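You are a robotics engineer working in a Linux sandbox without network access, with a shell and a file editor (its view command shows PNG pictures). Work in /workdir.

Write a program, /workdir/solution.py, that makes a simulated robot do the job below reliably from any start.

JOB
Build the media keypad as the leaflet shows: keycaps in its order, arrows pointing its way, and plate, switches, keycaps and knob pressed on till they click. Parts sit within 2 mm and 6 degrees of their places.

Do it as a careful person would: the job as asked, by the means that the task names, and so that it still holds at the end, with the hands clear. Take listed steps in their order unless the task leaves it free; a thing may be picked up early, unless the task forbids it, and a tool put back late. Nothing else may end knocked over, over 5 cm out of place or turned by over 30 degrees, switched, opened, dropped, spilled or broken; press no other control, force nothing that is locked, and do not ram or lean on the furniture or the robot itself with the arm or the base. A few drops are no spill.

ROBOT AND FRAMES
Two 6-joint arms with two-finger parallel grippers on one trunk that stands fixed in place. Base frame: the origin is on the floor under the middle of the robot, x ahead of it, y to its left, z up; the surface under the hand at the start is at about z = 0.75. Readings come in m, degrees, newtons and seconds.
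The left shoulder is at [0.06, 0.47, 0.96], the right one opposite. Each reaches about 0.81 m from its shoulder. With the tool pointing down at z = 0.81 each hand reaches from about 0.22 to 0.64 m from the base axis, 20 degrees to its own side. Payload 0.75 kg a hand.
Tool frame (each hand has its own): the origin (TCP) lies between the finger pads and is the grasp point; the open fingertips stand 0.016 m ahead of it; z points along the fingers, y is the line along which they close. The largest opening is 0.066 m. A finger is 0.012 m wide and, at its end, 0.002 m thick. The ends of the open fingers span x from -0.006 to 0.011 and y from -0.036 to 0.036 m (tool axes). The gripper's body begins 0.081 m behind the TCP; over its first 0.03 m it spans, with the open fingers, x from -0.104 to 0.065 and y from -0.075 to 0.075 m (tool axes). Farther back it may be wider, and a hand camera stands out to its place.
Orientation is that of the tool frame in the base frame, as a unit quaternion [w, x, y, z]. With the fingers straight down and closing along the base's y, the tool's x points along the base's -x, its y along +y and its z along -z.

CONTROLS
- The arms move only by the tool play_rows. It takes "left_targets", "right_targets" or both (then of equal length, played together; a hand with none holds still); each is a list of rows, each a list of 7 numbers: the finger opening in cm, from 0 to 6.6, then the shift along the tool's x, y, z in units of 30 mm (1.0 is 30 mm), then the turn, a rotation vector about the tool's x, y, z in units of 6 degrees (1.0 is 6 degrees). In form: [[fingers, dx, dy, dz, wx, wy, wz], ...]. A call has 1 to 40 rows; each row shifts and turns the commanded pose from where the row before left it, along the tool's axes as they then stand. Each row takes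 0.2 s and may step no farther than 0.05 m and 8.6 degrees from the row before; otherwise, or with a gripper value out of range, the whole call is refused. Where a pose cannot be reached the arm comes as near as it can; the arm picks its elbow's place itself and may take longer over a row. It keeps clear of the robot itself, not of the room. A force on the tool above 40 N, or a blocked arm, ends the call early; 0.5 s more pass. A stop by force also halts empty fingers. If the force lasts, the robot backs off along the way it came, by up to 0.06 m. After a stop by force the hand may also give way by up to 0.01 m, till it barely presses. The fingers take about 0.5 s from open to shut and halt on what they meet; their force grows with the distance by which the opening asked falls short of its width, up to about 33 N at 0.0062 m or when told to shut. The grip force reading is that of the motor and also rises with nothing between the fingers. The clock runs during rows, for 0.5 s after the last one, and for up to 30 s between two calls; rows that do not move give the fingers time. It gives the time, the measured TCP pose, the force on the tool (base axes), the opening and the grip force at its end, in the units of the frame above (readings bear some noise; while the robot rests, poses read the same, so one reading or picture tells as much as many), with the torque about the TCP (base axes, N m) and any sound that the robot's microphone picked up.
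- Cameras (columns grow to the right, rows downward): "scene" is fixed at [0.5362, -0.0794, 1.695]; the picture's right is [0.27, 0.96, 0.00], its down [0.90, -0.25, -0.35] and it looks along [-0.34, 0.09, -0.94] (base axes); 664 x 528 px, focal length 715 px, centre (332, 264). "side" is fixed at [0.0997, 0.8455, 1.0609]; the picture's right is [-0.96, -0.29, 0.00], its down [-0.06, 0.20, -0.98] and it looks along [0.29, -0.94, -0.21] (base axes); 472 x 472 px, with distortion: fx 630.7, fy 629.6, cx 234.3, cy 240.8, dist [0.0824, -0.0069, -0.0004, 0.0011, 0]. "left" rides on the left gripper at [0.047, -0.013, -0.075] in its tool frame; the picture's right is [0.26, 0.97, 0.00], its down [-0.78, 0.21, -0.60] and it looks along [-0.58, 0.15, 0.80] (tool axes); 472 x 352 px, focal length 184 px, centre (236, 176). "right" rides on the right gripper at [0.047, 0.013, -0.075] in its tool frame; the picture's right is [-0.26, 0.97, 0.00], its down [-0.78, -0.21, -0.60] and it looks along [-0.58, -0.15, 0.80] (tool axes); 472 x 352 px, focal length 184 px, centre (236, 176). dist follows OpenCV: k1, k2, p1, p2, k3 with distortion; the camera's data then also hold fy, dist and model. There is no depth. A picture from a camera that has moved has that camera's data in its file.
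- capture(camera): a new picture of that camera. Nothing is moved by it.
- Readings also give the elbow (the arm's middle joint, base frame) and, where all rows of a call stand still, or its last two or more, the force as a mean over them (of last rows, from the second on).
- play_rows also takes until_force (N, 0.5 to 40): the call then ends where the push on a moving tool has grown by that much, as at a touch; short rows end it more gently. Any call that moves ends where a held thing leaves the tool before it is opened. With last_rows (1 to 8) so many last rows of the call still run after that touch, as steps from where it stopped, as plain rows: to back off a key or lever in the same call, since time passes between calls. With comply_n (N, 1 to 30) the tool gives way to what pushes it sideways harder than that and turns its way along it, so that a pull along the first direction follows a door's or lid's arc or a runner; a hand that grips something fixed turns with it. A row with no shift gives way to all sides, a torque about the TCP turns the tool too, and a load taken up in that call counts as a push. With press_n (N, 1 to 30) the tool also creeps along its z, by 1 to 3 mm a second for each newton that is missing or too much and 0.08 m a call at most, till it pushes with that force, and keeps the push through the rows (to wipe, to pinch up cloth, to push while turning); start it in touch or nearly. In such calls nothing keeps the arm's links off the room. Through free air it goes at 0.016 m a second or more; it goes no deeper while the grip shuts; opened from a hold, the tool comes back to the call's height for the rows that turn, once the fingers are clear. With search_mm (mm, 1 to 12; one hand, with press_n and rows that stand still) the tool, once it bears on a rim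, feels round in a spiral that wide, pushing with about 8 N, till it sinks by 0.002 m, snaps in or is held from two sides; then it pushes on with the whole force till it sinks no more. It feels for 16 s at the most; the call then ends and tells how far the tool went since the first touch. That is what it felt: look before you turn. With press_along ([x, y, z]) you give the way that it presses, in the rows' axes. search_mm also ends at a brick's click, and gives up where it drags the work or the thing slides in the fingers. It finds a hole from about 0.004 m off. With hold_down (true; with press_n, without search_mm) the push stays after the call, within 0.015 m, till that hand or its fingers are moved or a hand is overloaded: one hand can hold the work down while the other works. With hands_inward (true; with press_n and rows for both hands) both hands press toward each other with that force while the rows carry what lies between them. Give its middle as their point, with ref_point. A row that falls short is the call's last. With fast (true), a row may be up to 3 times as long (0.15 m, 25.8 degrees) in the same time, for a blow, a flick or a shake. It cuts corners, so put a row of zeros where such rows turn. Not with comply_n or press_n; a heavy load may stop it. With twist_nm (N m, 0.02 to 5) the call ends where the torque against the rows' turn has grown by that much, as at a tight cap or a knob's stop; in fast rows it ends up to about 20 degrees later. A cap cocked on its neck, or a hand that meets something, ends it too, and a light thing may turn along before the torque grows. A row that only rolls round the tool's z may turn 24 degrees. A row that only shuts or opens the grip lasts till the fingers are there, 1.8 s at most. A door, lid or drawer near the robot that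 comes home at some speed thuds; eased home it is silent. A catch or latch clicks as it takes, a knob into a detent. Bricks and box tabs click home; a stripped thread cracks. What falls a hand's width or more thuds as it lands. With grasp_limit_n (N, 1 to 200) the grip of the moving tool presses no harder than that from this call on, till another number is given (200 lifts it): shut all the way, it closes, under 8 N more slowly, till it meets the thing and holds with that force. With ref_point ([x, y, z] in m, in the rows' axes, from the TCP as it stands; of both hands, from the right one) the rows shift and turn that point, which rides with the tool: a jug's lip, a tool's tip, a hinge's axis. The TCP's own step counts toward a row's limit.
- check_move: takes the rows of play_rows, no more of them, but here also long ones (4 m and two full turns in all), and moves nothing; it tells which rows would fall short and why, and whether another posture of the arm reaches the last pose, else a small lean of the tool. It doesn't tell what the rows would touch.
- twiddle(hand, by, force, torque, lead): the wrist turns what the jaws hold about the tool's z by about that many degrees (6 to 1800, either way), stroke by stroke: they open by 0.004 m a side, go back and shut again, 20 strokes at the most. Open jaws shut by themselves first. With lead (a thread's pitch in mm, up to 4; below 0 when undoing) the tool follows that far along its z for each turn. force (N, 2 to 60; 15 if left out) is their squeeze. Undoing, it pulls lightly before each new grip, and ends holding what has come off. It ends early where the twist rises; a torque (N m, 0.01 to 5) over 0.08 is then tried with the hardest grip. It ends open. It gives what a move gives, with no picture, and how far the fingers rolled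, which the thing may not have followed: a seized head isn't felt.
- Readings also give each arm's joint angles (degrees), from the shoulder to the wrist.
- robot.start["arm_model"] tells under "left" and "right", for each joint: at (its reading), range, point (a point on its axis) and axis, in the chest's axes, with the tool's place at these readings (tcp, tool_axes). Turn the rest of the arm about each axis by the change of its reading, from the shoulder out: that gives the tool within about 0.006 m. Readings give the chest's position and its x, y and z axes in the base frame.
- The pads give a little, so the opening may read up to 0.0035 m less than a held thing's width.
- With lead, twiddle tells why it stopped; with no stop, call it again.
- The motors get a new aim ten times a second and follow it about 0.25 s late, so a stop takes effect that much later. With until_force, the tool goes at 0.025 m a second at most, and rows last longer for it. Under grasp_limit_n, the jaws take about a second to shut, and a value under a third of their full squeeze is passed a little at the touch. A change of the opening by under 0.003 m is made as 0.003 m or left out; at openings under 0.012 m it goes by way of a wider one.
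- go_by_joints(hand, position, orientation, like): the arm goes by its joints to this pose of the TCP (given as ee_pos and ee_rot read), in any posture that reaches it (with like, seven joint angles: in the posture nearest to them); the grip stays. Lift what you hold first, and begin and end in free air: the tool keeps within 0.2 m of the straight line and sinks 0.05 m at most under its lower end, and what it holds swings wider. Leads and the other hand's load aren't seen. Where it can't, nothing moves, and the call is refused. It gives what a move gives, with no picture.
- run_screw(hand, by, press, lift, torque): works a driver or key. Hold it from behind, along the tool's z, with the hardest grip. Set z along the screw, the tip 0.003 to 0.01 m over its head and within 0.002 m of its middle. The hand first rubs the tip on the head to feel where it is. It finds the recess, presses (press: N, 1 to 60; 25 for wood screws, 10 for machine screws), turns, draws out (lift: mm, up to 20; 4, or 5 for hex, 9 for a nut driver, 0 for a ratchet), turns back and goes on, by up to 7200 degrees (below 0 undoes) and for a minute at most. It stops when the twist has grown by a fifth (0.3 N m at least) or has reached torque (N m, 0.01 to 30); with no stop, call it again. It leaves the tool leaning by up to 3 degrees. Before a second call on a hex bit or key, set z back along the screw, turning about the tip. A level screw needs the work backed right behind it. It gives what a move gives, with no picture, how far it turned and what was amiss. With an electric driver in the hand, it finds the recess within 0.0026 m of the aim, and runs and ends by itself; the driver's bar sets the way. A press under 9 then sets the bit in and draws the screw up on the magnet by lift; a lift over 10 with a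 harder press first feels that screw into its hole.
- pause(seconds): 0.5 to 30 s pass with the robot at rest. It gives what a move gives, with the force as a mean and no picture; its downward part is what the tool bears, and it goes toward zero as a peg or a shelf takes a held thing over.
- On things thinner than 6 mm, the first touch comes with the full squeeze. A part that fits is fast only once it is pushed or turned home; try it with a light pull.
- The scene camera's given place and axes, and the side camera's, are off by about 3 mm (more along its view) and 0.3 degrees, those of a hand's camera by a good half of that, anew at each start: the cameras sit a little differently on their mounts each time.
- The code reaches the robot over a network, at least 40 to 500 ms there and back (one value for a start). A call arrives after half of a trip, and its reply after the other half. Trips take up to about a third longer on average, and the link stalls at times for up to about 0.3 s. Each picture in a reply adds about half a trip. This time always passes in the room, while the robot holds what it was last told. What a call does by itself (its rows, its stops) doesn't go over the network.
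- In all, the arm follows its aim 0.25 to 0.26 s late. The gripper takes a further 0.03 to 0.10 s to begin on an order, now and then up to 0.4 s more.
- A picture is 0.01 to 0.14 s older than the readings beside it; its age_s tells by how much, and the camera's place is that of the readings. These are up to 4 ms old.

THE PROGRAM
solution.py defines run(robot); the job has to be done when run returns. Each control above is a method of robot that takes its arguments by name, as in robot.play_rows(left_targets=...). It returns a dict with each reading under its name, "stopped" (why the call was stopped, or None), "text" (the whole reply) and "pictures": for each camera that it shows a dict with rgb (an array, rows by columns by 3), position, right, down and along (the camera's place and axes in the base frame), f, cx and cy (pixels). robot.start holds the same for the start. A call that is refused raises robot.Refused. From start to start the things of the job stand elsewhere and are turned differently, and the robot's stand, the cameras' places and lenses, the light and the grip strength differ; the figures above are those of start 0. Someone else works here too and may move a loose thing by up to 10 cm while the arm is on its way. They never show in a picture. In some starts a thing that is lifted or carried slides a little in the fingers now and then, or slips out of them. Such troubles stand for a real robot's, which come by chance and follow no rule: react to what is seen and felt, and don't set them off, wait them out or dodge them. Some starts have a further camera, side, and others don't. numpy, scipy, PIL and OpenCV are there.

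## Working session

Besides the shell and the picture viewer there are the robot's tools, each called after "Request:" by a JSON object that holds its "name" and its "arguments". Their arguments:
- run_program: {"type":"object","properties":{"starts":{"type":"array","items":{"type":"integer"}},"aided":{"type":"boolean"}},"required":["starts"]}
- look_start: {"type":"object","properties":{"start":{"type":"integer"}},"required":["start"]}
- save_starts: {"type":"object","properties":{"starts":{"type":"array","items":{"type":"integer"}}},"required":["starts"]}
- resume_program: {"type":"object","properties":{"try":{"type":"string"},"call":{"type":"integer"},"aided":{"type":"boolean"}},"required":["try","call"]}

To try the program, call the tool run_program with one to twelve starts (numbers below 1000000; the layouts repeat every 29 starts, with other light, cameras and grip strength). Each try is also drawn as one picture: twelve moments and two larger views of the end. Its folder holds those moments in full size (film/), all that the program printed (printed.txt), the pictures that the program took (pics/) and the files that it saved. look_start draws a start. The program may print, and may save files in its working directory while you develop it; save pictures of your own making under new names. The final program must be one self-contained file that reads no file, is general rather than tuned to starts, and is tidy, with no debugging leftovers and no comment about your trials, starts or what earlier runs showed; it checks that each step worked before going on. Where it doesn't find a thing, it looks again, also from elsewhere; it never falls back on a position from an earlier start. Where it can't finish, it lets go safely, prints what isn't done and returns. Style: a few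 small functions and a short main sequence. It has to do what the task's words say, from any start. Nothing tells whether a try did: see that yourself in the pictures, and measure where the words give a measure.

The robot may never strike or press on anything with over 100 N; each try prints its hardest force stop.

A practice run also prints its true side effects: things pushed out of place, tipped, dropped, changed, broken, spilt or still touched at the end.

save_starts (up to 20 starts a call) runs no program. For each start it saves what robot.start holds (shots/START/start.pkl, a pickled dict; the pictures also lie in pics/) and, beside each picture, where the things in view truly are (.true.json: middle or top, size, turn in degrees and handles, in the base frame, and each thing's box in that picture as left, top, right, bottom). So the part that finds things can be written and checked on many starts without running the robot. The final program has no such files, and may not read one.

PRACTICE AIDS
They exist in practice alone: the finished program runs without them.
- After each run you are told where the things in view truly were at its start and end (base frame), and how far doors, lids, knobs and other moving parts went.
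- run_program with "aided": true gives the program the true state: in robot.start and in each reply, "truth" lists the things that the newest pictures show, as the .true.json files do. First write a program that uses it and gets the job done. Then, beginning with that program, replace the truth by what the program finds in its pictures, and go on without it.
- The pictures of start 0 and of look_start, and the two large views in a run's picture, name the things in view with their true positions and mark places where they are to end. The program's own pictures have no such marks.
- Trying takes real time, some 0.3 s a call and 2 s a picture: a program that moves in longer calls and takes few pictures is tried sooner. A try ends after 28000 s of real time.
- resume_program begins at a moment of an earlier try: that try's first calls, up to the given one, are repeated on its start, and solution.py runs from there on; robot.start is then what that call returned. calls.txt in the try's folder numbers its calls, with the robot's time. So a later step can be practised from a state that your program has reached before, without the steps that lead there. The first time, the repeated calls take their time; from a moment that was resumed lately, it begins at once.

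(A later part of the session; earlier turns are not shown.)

Request:
{"name": "run_program", "arguments": {"starts": [58,59,61,62,64,66,67,69,71,73], "aided": true}}

```text
start 58: the program ran to its end; ended at 478 s after 286 calls; force stops 0; side effects: none; picture: runs/045_start58/film.png
truly, at the start (base frame, m): keypad case middle [0.351, 0.094, 0.774], turned 3.0 degrees; keypad circuit board middle [0.385, 0.255, 0.779], turned -90.0 degrees; switch plate middle [0.295, 0.255, 0.771], turned -90.0 degrees; key switch middle [0.256, -0.157, 0.768], turned -98.0 degrees; key switch middle [0.247, 0.016, 0.768], turned 154.0 degrees; key switch middle [0.226, 0.127, 0.757], turned 175.0 degrees; key switch middle [0.223, -0.247, 0.757], turned 48.0 degrees; key switch middle [0.462, -0.039, 0.757], turned 90.0 degrees; keycap middle [0.415, -0.104, 0.765], turned 30.0 degrees; keycap middle [0.416, -0.053, 0.765], turned -170.0 degrees; keycap middle [0.349, -0.014, 0.765], turned 167.0 degrees; keycap middle [0.436, 0.017, 0.765], turned 20.0 degrees; keycap middle [0.229, -0.044, 0.762], turned -109.0 degrees; knurled knob middle [0.309, -0.234, 0.769], turned -143.0 degrees; project board middle [0.34, 0.06, 0.759], turned -90.0 degrees; leaflet middle [0.568, 0.06, 0.883], turned -90.0 degrees
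truly, at the end (base frame, m): keypad case middle [0.291, 0.245, 0.78], turned 88.0 degrees; keypad circuit board middle [0.327, 0.248, 0.782], turned 88.0 degrees; switch plate middle [0.26, 0.259, 0.778], turned 89.0 degrees; key switch middle [0.256, -0.157, 0.768], turned -98.0 degrees; key switch middle [0.247, 0.016, 0.768], turned 154.0 degrees; key switch middle [0.226, 0.127, 0.757], turned 175.0 degrees; key switch middle [0.223, -0.247, 0.757], turned 48.0 degrees; key switch middle [0.462, -0.039, 0.757], turned 90.0 degrees; keycap middle [0.415, -0.104, 0.765], turned 30.0 degrees; keycap middle [0.416, -0.053, 0.765], turned -170.0 degrees; keycap middle [0.349, -0.014, 0.765], turned 167.0 degrees; keycap middle [0.436, 0.017, 0.765], turned 20.0 degrees; keycap middle [0.213, -0.037, 0.754], turned -106.0 degrees; knurled knob middle [0.309, -0.234, 0.769], turned -143.0 degrees; ruler middle [0.25, 0.538, 0.751], turned -91.0 degrees; steel parts dish middle [0.388, 0.449, 0.771], turned 1.0 degrees
#67 dropped circuit board
#156 dropped plate
#189 the plate is not in the left hand as it should be
#212 the plate is no longer where it was
#234 the plate is no longer where it was
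#256 the plate is no longer where it was
#278 the plate is no longer where it was
Stopped, as the plate is no longer where it was. Not done: the plate, switch 1, switch 2, switch 3, switch 4, switch 5, the blue keycap, the green keycap, the yellow keycap, the white keycap, the red keycap, the knob
end #286

start 59: the program ran to its end; ended at 273 s after 182 calls; force stops 5, the hardest at 44 N; side effects: none; picture: runs/045_start59/film.png
truly, at the start (base frame, m): keypad case middle [0.3, 0.072, 0.774], turned -148.0 degrees; keypad circuit board middle [0.386, 0.24, 0.779], turned -89.0 degrees; switch plate middle [0.296, 0.238, 0.771], turned -89.0 degrees; key switch middle [0.407, 0.004, 0.768], turned 7.0 degrees; key switch middle [0.221, -0.102, 0.757], turned -63.0 degrees; key switch middle [0.213, -0.15, 0.757], turned 74.0 degrees; key switch middle [0.338, -0.176, 0.768], turned -44.0 degrees; key switch middle [0.219, -0.195, 0.757], turned 7.0 degrees; keycap middle [0.372, -0.232, 0.765], turned -52.0 degrees; keycap middle [0.28, -0.238, 0.765], turned 123.0 degrees; keycap middle [0.363, -0.08, 0.765], turned 19.0 degrees; keycap middle [0.386, -0.176, 0.765], turned 87.0 degrees; keycap middle [0.43, -0.065, 0.765], turned -160.0 degrees; knurled knob middle [0.36, -0.023, 0.769], turned 42.0 degrees; project board middle [0.345, 0.044, 0.759], turned -89.0 degrees; leaflet middle [0.568, 0.06, 0.883], turned -90.0 degrees
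truly, at the end (base frame, m): keypad case middle [0.3, 0.072, 0.774], turned -148.0 degrees; keypad circuit board middle [0.334, 0.141, 0.779], turned 16.0 degrees; switch plate middle [0.291, 0.174, 0.771], turned 22.0 degrees; key switch middle [0.407, 0.004, 0.768], turned 7.0 degrees; key switch middle [0.221, -0.102, 0.757], turned -63.0 degrees; key switch middle [0.213, -0.15, 0.757], turned 74.0 degrees; key switch middle [0.338, -0.176, 0.768], turned -44.0 degrees; key switch middle [0.219, -0.195, 0.757], turned 7.0 degrees; keycap middle [0.372, -0.232, 0.765], turned -52.0 degrees; keycap middle [0.28, -0.238, 0.765], turned 123.0 degrees; keycap middle [0.363, -0.08, 0.765], turned 19.0 degrees; keycap middle [0.386, -0.176, 0.765], turned 87.0 degrees; keycap middle [0.43, -0.065, 0.765], turned -160.0 degrees; knurled knob middle [0.36, -0.024, 0.769], turned 42.0 degrees; ruler middle [0.26, 0.548, 0.751], turned -91.0 degrees; steel parts dish middle [0.381, 0.459, 0.771], turned 7.0 degrees
#67 dropped circuit board
#97 the left arm was stopped: stopped in row 1 (left hand): the force on the tool passed its limit at 40 N (the readings are from after the stop); the commanded pose is now the measured one
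#125 the left arm was stopped: stopped in row 5 (left hand): the force on the tool passed its limit at 44 N (the readings are from after the stop); the commanded pose is now the measured one
#139 the left arm was stopped: stopped in row 4 (left hand): the force on the tool passed its limit at 40 N (the readings are from after the stop); the commanded pose is now the measured one
#154 the left arm was stopped: stopped in row 5 (left hand): the force on the tool passed its limit at 40 N (the readings are from after the stop); the commanded pose is now the measured one
#174 the left arm was stopped: stopped in row 5 (left hand): the force on the tool passed its limit at 41 N (the readings are from after the stop); the commanded pose is now the measured one
Stopped, as the left arm was stopped: stopped in row 5 (left hand): the force on the tool passed its limit at 41 N (the readings are from after the stop); the commanded pose is now the measured one. Not done: the circuit board, the plate, switch 1, switch 2, switch 3, switch 4, switch 5, the blue keycap, the green keycap, the yellow keycap, the white keycap, the red keycap, the knob
end #182

start 61: the program ran to its end; ended at 339 s after 247 calls; force stops 1, the hardest at 40 N; side effects: none; picture: runs/045_start61/film.png
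truly, at the start (base frame, m): keypad case middle [0.339, 0.229, 0.774], turned -67.0 degrees; keypad circuit board middle [0.373, 0.41, 0.779], turned -88.0 degrees; switch plate middle [0.283, 0.407, 0.771], turned -88.0 degrees; key switch middle [0.467, -0.039, 0.757], turned -176.0 degrees; key switch middle [0.359, -0.07, 0.768], turned -19.0 degrees; key switch middle [0.419, -0.12, 0.757], turned 163.0 degrees; key switch middle [0.256, -0.113, 0.757], turned -57.0 degrees; key switch middle [0.445, 0.072, 0.768], turned -71.0 degrees; keycap middle [0.366, 0.107, 0.765], turned -8.0 degrees; keycap middle [0.242, 0.08, 0.765], turned -108.0 degrees; keycap middle [0.258, 0.165, 0.765], turned -49.0 degrees; keycap middle [0.253, -0.013, 0.765], turned 115.0 degrees; keycap middle [0.426, 0.031, 0.765], turned -123.0 degrees; knurled knob middle [0.35, 0.061, 0.769], turned 172.0 degrees; leaflet middle [0.568, 0.21, 0.883], turned -90.0 degrees; project board middle [0.336, 0.214, 0.759], turned -88.0 degrees
truly, at the end (base frame, m): keypad case middle [0.338, 0.228, 0.774], turned -66.0 degrees; keypad circuit board middle [0.337, 0.228, 0.79], turned 114.0 degrees; switch plate middle [0.338, 0.228, 0.784], turned 114.0 degrees; key switch middle [0.467, -0.039, 0.757], turned -176.0 degrees; key switch middle [0.359, -0.07, 0.768], turned -19.0 degrees; key switch middle [0.419, -0.12, 0.757], turned 163.0 degrees; key switch middle [0.256, -0.113, 0.757], turned -57.0 degrees; key switch middle [0.445, 0.072, 0.768], turned -71.0 degrees; keycap middle [0.366, 0.107, 0.765], turned -8.0 degrees; keycap middle [0.242, 0.08, 0.765], turned -108.0 degrees; keycap middle [0.258, 0.164, 0.765], turned -49.0 degrees; keycap middle [0.253, -0.013, 0.765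], turned 115.0 degrees; keycap middle [0.426, 0.031, 0.765], turned -123.0 degrees; knurled knob middle [0.35, 0.061, 0.769], turned 172.0 degrees; project board middle [0.336, 0.213, 0.759], turned -88.0 degrees; leaflet middle [0.568, 0.21, 0.883], turned -90.0 degrees
#67 dropped circuit board
#143 dropped plate
#172 the left arm was stopped: stopped in row 5 (left hand): the force on the tool passed its limit at 40 N (the readings are from after the stop); the commanded pose is now the measured one
GAVE UP done
end #247

start 62: the program ran to its end; ended at 235 s after 162 calls; force stops 0; side effects: none; picture: runs/045_start62/film.png
truly, at the start (base frame, m): keypad case middle [0.408, 0.062, 0.774], turned 32.0 degrees; keypad circuit board middle [0.425, 0.269, 0.779], turned -88.0 degrees; switch plate middle [0.335, 0.265, 0.771], turned -88.0 degrees; key switch middle [0.289, -0.067, 0.768], turned 174.0 degrees; key switch middle [0.312, -0.191, 0.768], turned 168.0 degrees; key switch middle [0.481, -0.1, 0.768], turned 12.0 degrees; key switch middle [0.49, -0.211, 0.768], turned -9.0 degrees; key switch middle [0.498, -0.143, 0.768], turned -90.0 degrees; keycap middle [0.435, -0.038, 0.765], turned 72.0 degrees; keycap middle [0.376, -0.053, 0.765], turned -61.0 degrees; keycap middle [0.417, -0.102, 0.765], turned 46.0 degrees; keycap middle [0.443, -0.247, 0.754], turned 8.0 degrees; keycap middle [0.492, -0.061, 0.765], turned 30.0 degrees; knurled knob middle [0.37, -0.243, 0.76], turned 1.0 degrees; project board middle [0.387, 0.072, 0.759], turned -88.0 degrees; leaflet middle [0.618, 0.06, 0.883], turned -90.0 degrees
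truly, at the end (base frame, m): keypad case middle [0.408, 0.062, 0.774], turned 32.0 degrees; keypad circuit board middle [0.425, 0.269, 0.779], turned -88.0 degrees; switch plate middle [0.335, 0.265, 0.771], turned -88.0 degrees; key switch middle [0.289, -0.067, 0.768], turned 174.0 degrees; key switch middle [0.312, -0.191, 0.768], turned 168.0 degrees; key switch middle [0.481, -0.1, 0.768], turned 12.0 degrees; key switch middle [0.49, -0.211, 0.768], turned -9.0 degrees; key switch middle [0.498, -0.143, 0.768], turned -90.0 degrees; keycap middle [0.435, -0.038, 0.765], turned 72.0 degrees; keycap middle [0.376, -0.053, 0.765], turned -61.0 degrees; keycap middle [0.417, -0.102, 0.765], turned 46.0 degrees; keycap middle [0.443, -0.247, 0.754], turned 8.0 degrees; keycap middle [0.492, -0.061, 0.765], turned 30.0 degrees; knurled knob middle [0.37, -0.243, 0.76], turned 1.0 degrees; ruler middle [0.311, 0.572, 0.751], turned -93.0 degrees; steel parts dish middle [0.43, 0.46, 0.771], turned 0.0 degrees
#53 the case is no longer where it was
#74 the case is no longer where it was
#95 the case is no longer where it was
#116 the case is no longer where it was
#137 the case is no longer where it was
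#154 the left hand cannot get at the case
Stopped, as the left hand cannot get at the case. Not done: the circuit board, the plate, switch 1, switch 2, switch 3, switch 4, switch 5, the blue keycap, the green keycap, the yellow keycap, the white keycap, the red keycap, the knob
end #162

start 64: the program ran to its end; ended at 233 s after 159 calls; force stops 5, the hardest at 45 N; side effects: none; picture: runs/045_start64/film.png
truly, at the start (base frame, m): keypad case middle [0.361, 0.129, 0.774], turned 174.0 degrees; keypad circuit board middle [0.385, 0.255, 0.779], turned -90.0 degrees; switch plate middle [0.295, 0.255, 0.771], turned -90.0 degrees; key switch middle [0.238, -0.094, 0.768], turned -22.0 degrees; key switch middle [0.213, -0.158, 0.757], turned -7.0 degrees; key switch middle [0.239, 0.018, 0.768], turned -154.0 degrees; key switch middle [0.437, -0.187, 0.768], turned -46.0 degrees; key switch middle [0.262, -0.198, 0.768], turned -73.0 degrees; keycap middle [0.387, -0.221, 0.765], turned 140.0 degrees; keycap middle [0.442, -0.065, 0.765], turned 162.0 degrees; keycap middle [0.311, -0.091, 0.765], turned 66.0 degrees; keycap middle [0.303, 0.027, 0.765], turned 156.0 degrees; keycap middle [0.344, 0.029, 0.765], turned -78.0 degrees; knurled knob middle [0.407, -0.044, 0.769], turned 93.0 degrees; project board middle [0.34, 0.06, 0.759], turned -90.0 degrees; leaflet middle [0.568, 0.06, 0.883], turned -90.0 degrees
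truly, at the end (base frame, m): keypad case middle [0.361, 0.129, 0.774], turned 174.0 degrees; keypad circuit board middle [0.367, 0.165, 0.78], turned 174.0 degrees; switch plate middle [0.296, 0.255, 0.771], turned -90.0 degrees; key switch middle [0.238, -0.094, 0.768], turned -22.0 degrees; key switch middle [0.213, -0.158, 0.757], turned -7.0 degrees; key switch middle [0.239, 0.018, 0.768], turned -154.0 degrees; key switch middle [0.437, -0.188, 0.768], turned -46.0 degrees; key switch middle [0.262, -0.198, 0.768], turned -73.0 degrees; keycap middle [0.387, -0.221, 0.765], turned 140.0 degrees; keycap middle [0.442, -0.066, 0.765], turned 162.0 degrees; keycap middle [0.311, -0.091, 0.765], turned 66.0 degrees; keycap middle [0.303, 0.027, 0.765], turned 156.0 degrees; keycap middle [0.344, 0.029, 0.765], turned -78.0 degrees; knurled knob middle [0.407, -0.045, 0.769], turned 93.0 degrees; steel parts dish middle [0.373, 0.449, 0.771], turned 1.0 degrees; ruler middle [0.242, 0.589, 0.751], turned -91.0 degrees
#63 dropped circuit board
#92 the left arm was stopped: stopped in row 4 (left hand): the force on the tool passed its limit at 45 N (the readings are from after the stop); the commanded pose is now the measured one
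#107 the left arm was stopped: stopped in row 5 (left hand): the force on the tool passed its limit at 45 N (the readings are from after the stop); the commanded pose is now the measured one
#122 the left arm was stopped: stopped in row 5 (left hand): the force on the tool passed its limit at 41 N (the readings are from after the stop); the commanded pose is now the measured one
#136 the left arm was stopped: stopped in row 3 (left hand): the force on the tool passed its limit at 40 N (the readings are from after the stop); the commanded pose is now the measured one
#151 the left arm was stopped: stopped in row 5 (left hand): the force on the tool passed its limit at 40 N (the readings are from after the stop); the commanded pose is now the measured one
Stopped, as the left arm was stopped: stopped in row 5 (left hand): the force on the tool passed its limit at 40 N (the readings are from after the stop); the commanded pose is now the measured one. Not done: the circuit board, the plate, switch 1, switch 2, switch 3, switch 4, switch 5, the blue keycap, the green keycap, the yellow keycap, the white keycap, the red keycap, the knob
end #159

start 66: the program ran to its end; ended at 406 s after 222 calls; force stops 0; side effects: none; picture: runs/045_start66/film.png
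truly, at the start (base frame, m): keypad case middle [0.306, 0.196, 0.774], turned -162.0 degrees; keypad circuit board middle [0.375, 0.35, 0.779], turned -90.0 degrees; switch plate middle [0.285, 0.351, 0.771], turned -90.0 degrees; key switch middle [0.406, 0.105, 0.768], turned -66.0 degrees; key switch middle [0.237, 0.072, 0.768], turned 155.0 degrees; key switch middle [0.323, 0.123, 0.768], turned -108.0 degrees; key switch middle [0.36, -0.121, 0.768], turned -45.0 degrees; key switch middle [0.43, -0.055, 0.768], turned -45.0 degrees; keycap middle [0.359, 0.053, 0.765], turned 158.0 degrees; keycap middle [0.228, -0.092, 0.765], turned -178.0 degrees; keycap middle [0.37, -0.006, 0.765], turned 89.0 degrees; keycap middle [0.411, 0.042, 0.765], turned 180.0 degrees; keycap middle [0.272, 0.126, 0.765], turned 83.0 degrees; knurled knob middle [0.265, -0.136, 0.769], turned 34.0 degrees; project board middle [0.329, 0.156, 0.759], turned -90.0 degrees; leaflet middle [0.568, 0.16, 0.883], turned -90.0 degrees
truly, at the end (base frame, m): keypad case middle [0.302, 0.207, 0.774], turned -162.0 degrees; keypad circuit board middle [0.303, 0.207, 0.79], turned 18.0 degrees; switch plate middle [0.302, 0.207, 0.784], turned 18.0 degrees; key switch middle [0.406, 0.105, 0.768], turned -66.0 degrees; key switch middle [0.237, 0.072, 0.768], turned 155.0 degrees; key switch middle [0.323, 0.123, 0.768], turned -108.0 degrees; key switch middle [0.36, -0.121, 0.768], turned -45.0 degrees; key switch middle [0.43, -0.055, 0.768], turned -45.0 degrees; keycap middle [0.359, 0.053, 0.765], turned 158.0 degrees; keycap middle [0.228, -0.092, 0.765], turned -178.0 degrees; keycap middle [0.37, -0.006, 0.765], turned 89.0 degrees; keycap middle [0.411, 0.042, 0.765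], turned 180.0 degrees; keycap middle [0.272, 0.126, 0.765], turned 83.0 degrees; knurled knob middle [0.265, -0.136, 0.769], turned 34.0 degrees; project board middle [0.329, 0.156, 0.759], turned -90.0 degrees; leaflet middle [0.568, 0.16, 0.883], turned -90.0 degrees
#90 dropped plate
#118 the plate is not in the left hand as it should be
#160 the keypad is no longer where it was
GAVE UP done
end #222

start 67: the program ran to its end; ended at 327 s after 226 calls; force stops 0; side effects: none; picture: runs/045_start67/film.png
truly, at the start (base frame, m): keypad case middle [0.341, 0.114, 0.774], turned -21.0 degrees; keypad circuit board middle [0.377, 0.261, 0.779], turned -88.0 degrees; switch plate middle [0.287, 0.258, 0.771], turned -88.0 degrees; key switch middle [0.245, -0.011, 0.768], turned -48.0 degrees; key switch middle [0.348, 0.035, 0.768], turned 113.0 degrees; key switch middle [0.261, -0.062, 0.768], turned 54.0 degrees; key switch middle [0.319, -0.064, 0.768], turned 90.0 degrees; key switch middle [0.329, -0.245, 0.757], turned 7.0 degrees; keycap middle [0.322, -0.149, 0.765], turned -165.0 degrees; keycap middle [0.376, -0.202, 0.765], turned -101.0 degrees; keycap middle [0.362, -0.237, 0.761], turned 22.0 degrees; keycap middle [0.433, -0.22, 0.765], turned 176.0 degrees; keycap middle [0.439, 0.039, 0.765], turned -54.0 degrees; knurled knob middle [0.301, 0.005, 0.769], turned -46.0 degrees; project board middle [0.338, 0.064, 0.759], turned -88.0 degrees; leaflet middle [0.568, 0.06, 0.883], turned -90.0 degrees
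truly, at the end (base frame, m): keypad case middle [0.341, 0.114, 0.774], turned -21.0 degrees; keypad circuit board middle [0.341, 0.114, 0.79], turned -21.0 degrees; switch plate middle [0.341, 0.114, 0.784], turned -21.0 degrees; key switch middle [0.245, -0.011, 0.768], turned -48.0 degrees; key switch middle [0.348, 0.034, 0.768], turned 113.0 degrees; key switch middle [0.261, -0.062, 0.768], turned 54.0 degrees; key switch middle [0.319, -0.064, 0.768], turned 90.0 degrees; key switch middle [0.329, -0.245, 0.757], turned 7.0 degrees; keycap middle [0.322, -0.149, 0.765], turned -165.0 degrees; keycap middle [0.376, -0.202, 0.765], turned -101.0 degrees; keycap middle [0.368, -0.254, 0.754], turned 14.0 degrees; keycap middle [0.433, -0.22, 0.765], turned 176.0 degrees; keycap middle [0.439, 0.039, 0.765], turned -54.0 degrees; knurled knob middle [0.301, 0.005, 0.769], turned -46.0 degrees; project board middle [0.338, 0.064, 0.759], turned -88.0 degrees; leaflet middle [0.568, 0.06, 0.883], turned -90.0 degrees
#63 dropped circuit board
#144 dropped plate
GAVE UP done
end #226

start 69: the program ran to its end; ended at 221 s after 152 calls; force stops 0; side effects: none; picture: runs/045_start69/film.png
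truly, at the start (base frame, m): keypad case middle [0.395, 0.11, 0.774], turned -90.0 degrees; keypad circuit board middle [0.385, 0.305, 0.779], turned -90.0 degrees; switch plate middle [0.295, 0.305, 0.771], turned -90.0 degrees; key switch middle [0.381, 0.001, 0.768], turned 171.0 degrees; key switch middle [0.345, -0.117, 0.768], turned -145.0 degrees; key switch middle [0.376, -0.158, 0.768], turned 86.0 degrees; key switch middle [0.237, -0.083, 0.768], turned 12.0 degrees; key switch middle [0.28, -0.198, 0.758], turned 12.0 degrees; keycap middle [0.307, 0.051, 0.765], turned -9.0 degrees; keycap middle [0.443, 0.02, 0.765], turned 129.0 degrees; keycap middle [0.461, 0.087, 0.754], turned -179.0 degrees; keycap middle [0.243, 0.072, 0.765], turned -136.0 degrees; keycap middle [0.328, -0.174, 0.765], turned 126.0 degrees; knurled knob middle [0.433, -0.101, 0.769], turned -124.0 degrees; project board middle [0.34, 0.11, 0.759], turned -90.0 degrees; leaflet middle [0.568, 0.11, 0.883], turned -90.0 degrees
truly, at the end (base frame, m): keypad case middle [0.395, 0.11, 0.774], turned -90.0 degrees; keypad circuit board middle [0.389, 0.111, 0.796], turned 87.0 degrees; switch plate middle [0.366, 0.189, 0.774], turned 44.0 degrees; key switch middle [0.381, 0.001, 0.768], turned 171.0 degrees; key switch middle [0.345, -0.117, 0.768], turned -145.0 degrees; key switch middle [0.376, -0.158, 0.768], turned 86.0 degrees; key switch middle [0.237, -0.083, 0.768], turned 12.0 degrees; key switch middle [0.28, -0.198, 0.758], turned 12.0 degrees; keycap middle [0.307, 0.051, 0.765], turned -9.0 degrees; keycap middle [0.443, 0.02, 0.765], turned 129.0 degrees; keycap middle [0.461, 0.087, 0.754], turned -179.0 degrees; keycap middle [0.243, 0.072, 0.765],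 turned -136.0 degrees; keycap middle [0.328, -0.174, 0.765], turned 126.0 degrees; knurled knob middle [0.433, -0.101, 0.769], turned -124.0 degrees; ruler middle [0.248, 0.588, 0.751], turned -91.0 degrees; steel parts dish middle [0.371, 0.501, 0.771], turned -1.0 degrees
#90 dropped plate
#108 the left hand cannot get at the plate
#117 the left hand cannot get at the plate
#126 the left hand cannot get at the plate
#135 the left hand cannot get at the plate
#144 the left hand cannot get at the plate
Stopped, as the left hand cannot get at the plate. Not done: the plate, switch 1, switch 2, switch 3, switch 4, switch 5, the blue keycap, the green keycap, the yellow keycap, the white keycap, the red keycap, the knob
end #152

start 71: the program ran to its end; ended at 594 s after 395 calls; force stops 0; side effects: none; picture: runs/045_start71/film.png
truly, at the start (base frame, m): keypad case middle [0.391, 0.101, 0.774], turned -7.0 degrees; keypad circuit board middle [0.435, 0.255, 0.779], turned -90.0 degrees; switch plate middle [0.345, 0.255, 0.771], turned -90.0 degrees; key switch middle [0.411, -0.063, 0.768], turned -60.0 degrees; key switch middle [0.313, -0.076, 0.769], turned -88.0 degrees; key switch middle [0.44, -0.194, 0.768], turned 46.0 degrees; key switch middle [0.362, -0.022, 0.768], turned -172.0 degrees; key switch middle [0.304, -0.152, 0.768], turned 115.0 degrees; keycap middle [0.414, -0.24, 0.762], turned -156.0 degrees; keycap middle [0.295, -0.02, 0.765], turned 36.0 degrees; keycap middle [0.387, -0.172, 0.765], turned 69.0 degrees; keycap middle [0.3, -0.109, 0.765], turned 105.0 degrees; keycap middle [0.292, -0.205, 0.765], turned -72.0 degrees; knurled knob middle [0.347, -0.213, 0.769], turned 106.0 degrees; project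 board middle [0.39, 0.06, 0.759], turned -90.0 degrees; leaflet middle [0.618, 0.06, 0.883], turned -90.0 degrees
truly, at the end (base frame, m): keypad case middle [0.344, 0.253, 0.782], turned 90.0 degrees; keypad circuit board middle [0.317, 0.251, 0.8], turned -97.0 degrees; switch plate middle [0.364, 0.23, 0.763], turned 133.0 degrees; key switch middle [0.412, -0.063, 0.768], turned -60.0 degrees; key switch middle [0.315, -0.076, 0.769], turned -90.0 degrees; key switch middle [0.441, -0.194, 0.768], turned 46.0 degrees; key switch middle [0.363, -0.022, 0.768], turned -172.0 degrees; key switch middle [0.305, -0.152, 0.768], turned 115.0 degrees; keycap middle [0.423, -0.261, 0.754], turned -160.0 degrees; keycap middle [0.296, -0.02, 0.765], turned 36.0 degrees; keycap middle [0.388, -0.172, 0.765], turned 69.0 degrees; keycap middle [0.301, -0.109, 0.765], turned 105.0 degrees; keycap middle [0.292, -0.205, 0.765], turned -72.0 degrees; knurled knob middle [0.348, -0.213, 0.769], turned 106.0 degrees; ruler middle [0.308, 0.564, 0.751], turned -93.0 degrees; steel parts dish middle [0.43, 0.46, 0.771], turned 0.0 degrees
#64 dropped circuit board
#159 dropped plate
#191 the left arm was stopped: stopped in row 12 (left hand): the held thing left the tool; the commanded pose is now the measured one
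#221 the plate is not in the left hand as it should be
#345 the keypad is no longer where it was
#366 the keypad is no longer where it was
#387 the keypad is no longer where it was
Stopped, as the keypad is no longer where it was. Not done: the plate, switch 1, switch 2, switch 3, switch 4, switch 5, the blue keycap, the green keycap, the yellow keycap, the white keycap, the red keycap, the knob
end #395

start 73: the program ran to its end; ended at 424 s after 292 calls; force stops 0; side effects: none; picture: runs/045_start73/film.png
truly, at the start (base frame, m): keypad case middle [0.382, 0.248, 0.774], turned 168.0 degrees; keypad circuit board middle [0.435, 0.405, 0.779], turned -90.0 degrees; switch plate middle [0.345, 0.405, 0.771], turned -90.0 degrees; key switch middle [0.304, -0.057, 0.768], turned 123.0 degrees; key switch middle [0.297, 0.087, 0.768], turned -36.0 degrees; key switch middle [0.514, 0.181, 0.757], turned 57.0 degrees; key switch middle [0.358, -0.11, 0.757], turned 10.0 degrees; key switch middle [0.358, 0.017, 0.768], turned -174.0 degrees; keycap middle [0.299, 0.175, 0.765], turned 139.0 degrees; keycap middle [0.491, 0.108, 0.765], turned 97.0 degrees; keycap middle [0.419, 0.118, 0.765], turned -67.0 degrees; keycap middle [0.418, 0.081, 0.765], turned -87.0 degrees; keycap middle [0.432, 0.032, 0.765], turned 171.0 degrees; knurled knob middle [0.461, -0.066, 0.769], turned -177.0 degrees; project board middle [0.39, 0.21, 0.759], turned -90.0 degrees; precision screwdriver middle [0.623, -0.072, 0.756], turned -6.0 degrees
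truly, at the end (base frame, m): keypad case middle [0.377, 0.241, 0.774], turned -167.0 degrees; keypad circuit board middle [0.305, 0.46, 0.757], turned 94.0 degrees; switch plate middle [0.344, 0.406, 0.771], turned -90.0 degrees; key switch middle [0.304, -0.057, 0.768], turned 123.0 degrees; key switch middle [0.297, 0.087, 0.768], turned -36.0 degrees; key switch middle [0.514, 0.181, 0.757], turned 57.0 degrees; key switch middle [0.358, -0.11, 0.757], turned 10.0 degrees; key switch middle [0.358, 0.017, 0.768], turned -174.0 degrees; keycap middle [0.299, 0.175, 0.765], turned 139.0 degrees; keycap middle [0.491, 0.108, 0.765], turned 97.0 degrees; keycap middle [0.419, 0.118, 0.765], turned -67.0 degrees; keycap middle [0.418, 0.081, 0.765], turned -87.0 degrees; keycap middle [0.432, 0.032, 0.765], turned 171.0 degrees; knurled knob middle [0.461, -0.066, 0.769], turned -177.0 degrees; ruler middle [0.288, 0.702, 0.751], turned -89.0 degrees; steel parts dish middle [0.43, 0.61, 0.771], turned 0.0 degrees
#64 dropped circuit board
#142 dropped plate
#173 the plate is not in the left hand as it should be
#199 the plate is not in the left hand as it should be
#242 the keypad is no longer where it was
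#263 the keypad is no longer where it was
#284 the keypad is no longer where it was
Stopped, as the keypad is no longer where it was. Not done: the plate, switch 1, switch 2, switch 3, switch 4, switch 5, the blue keycap, the green keycap, the yellow keycap, the white keycap, the red keycap, the knob
end #292
```

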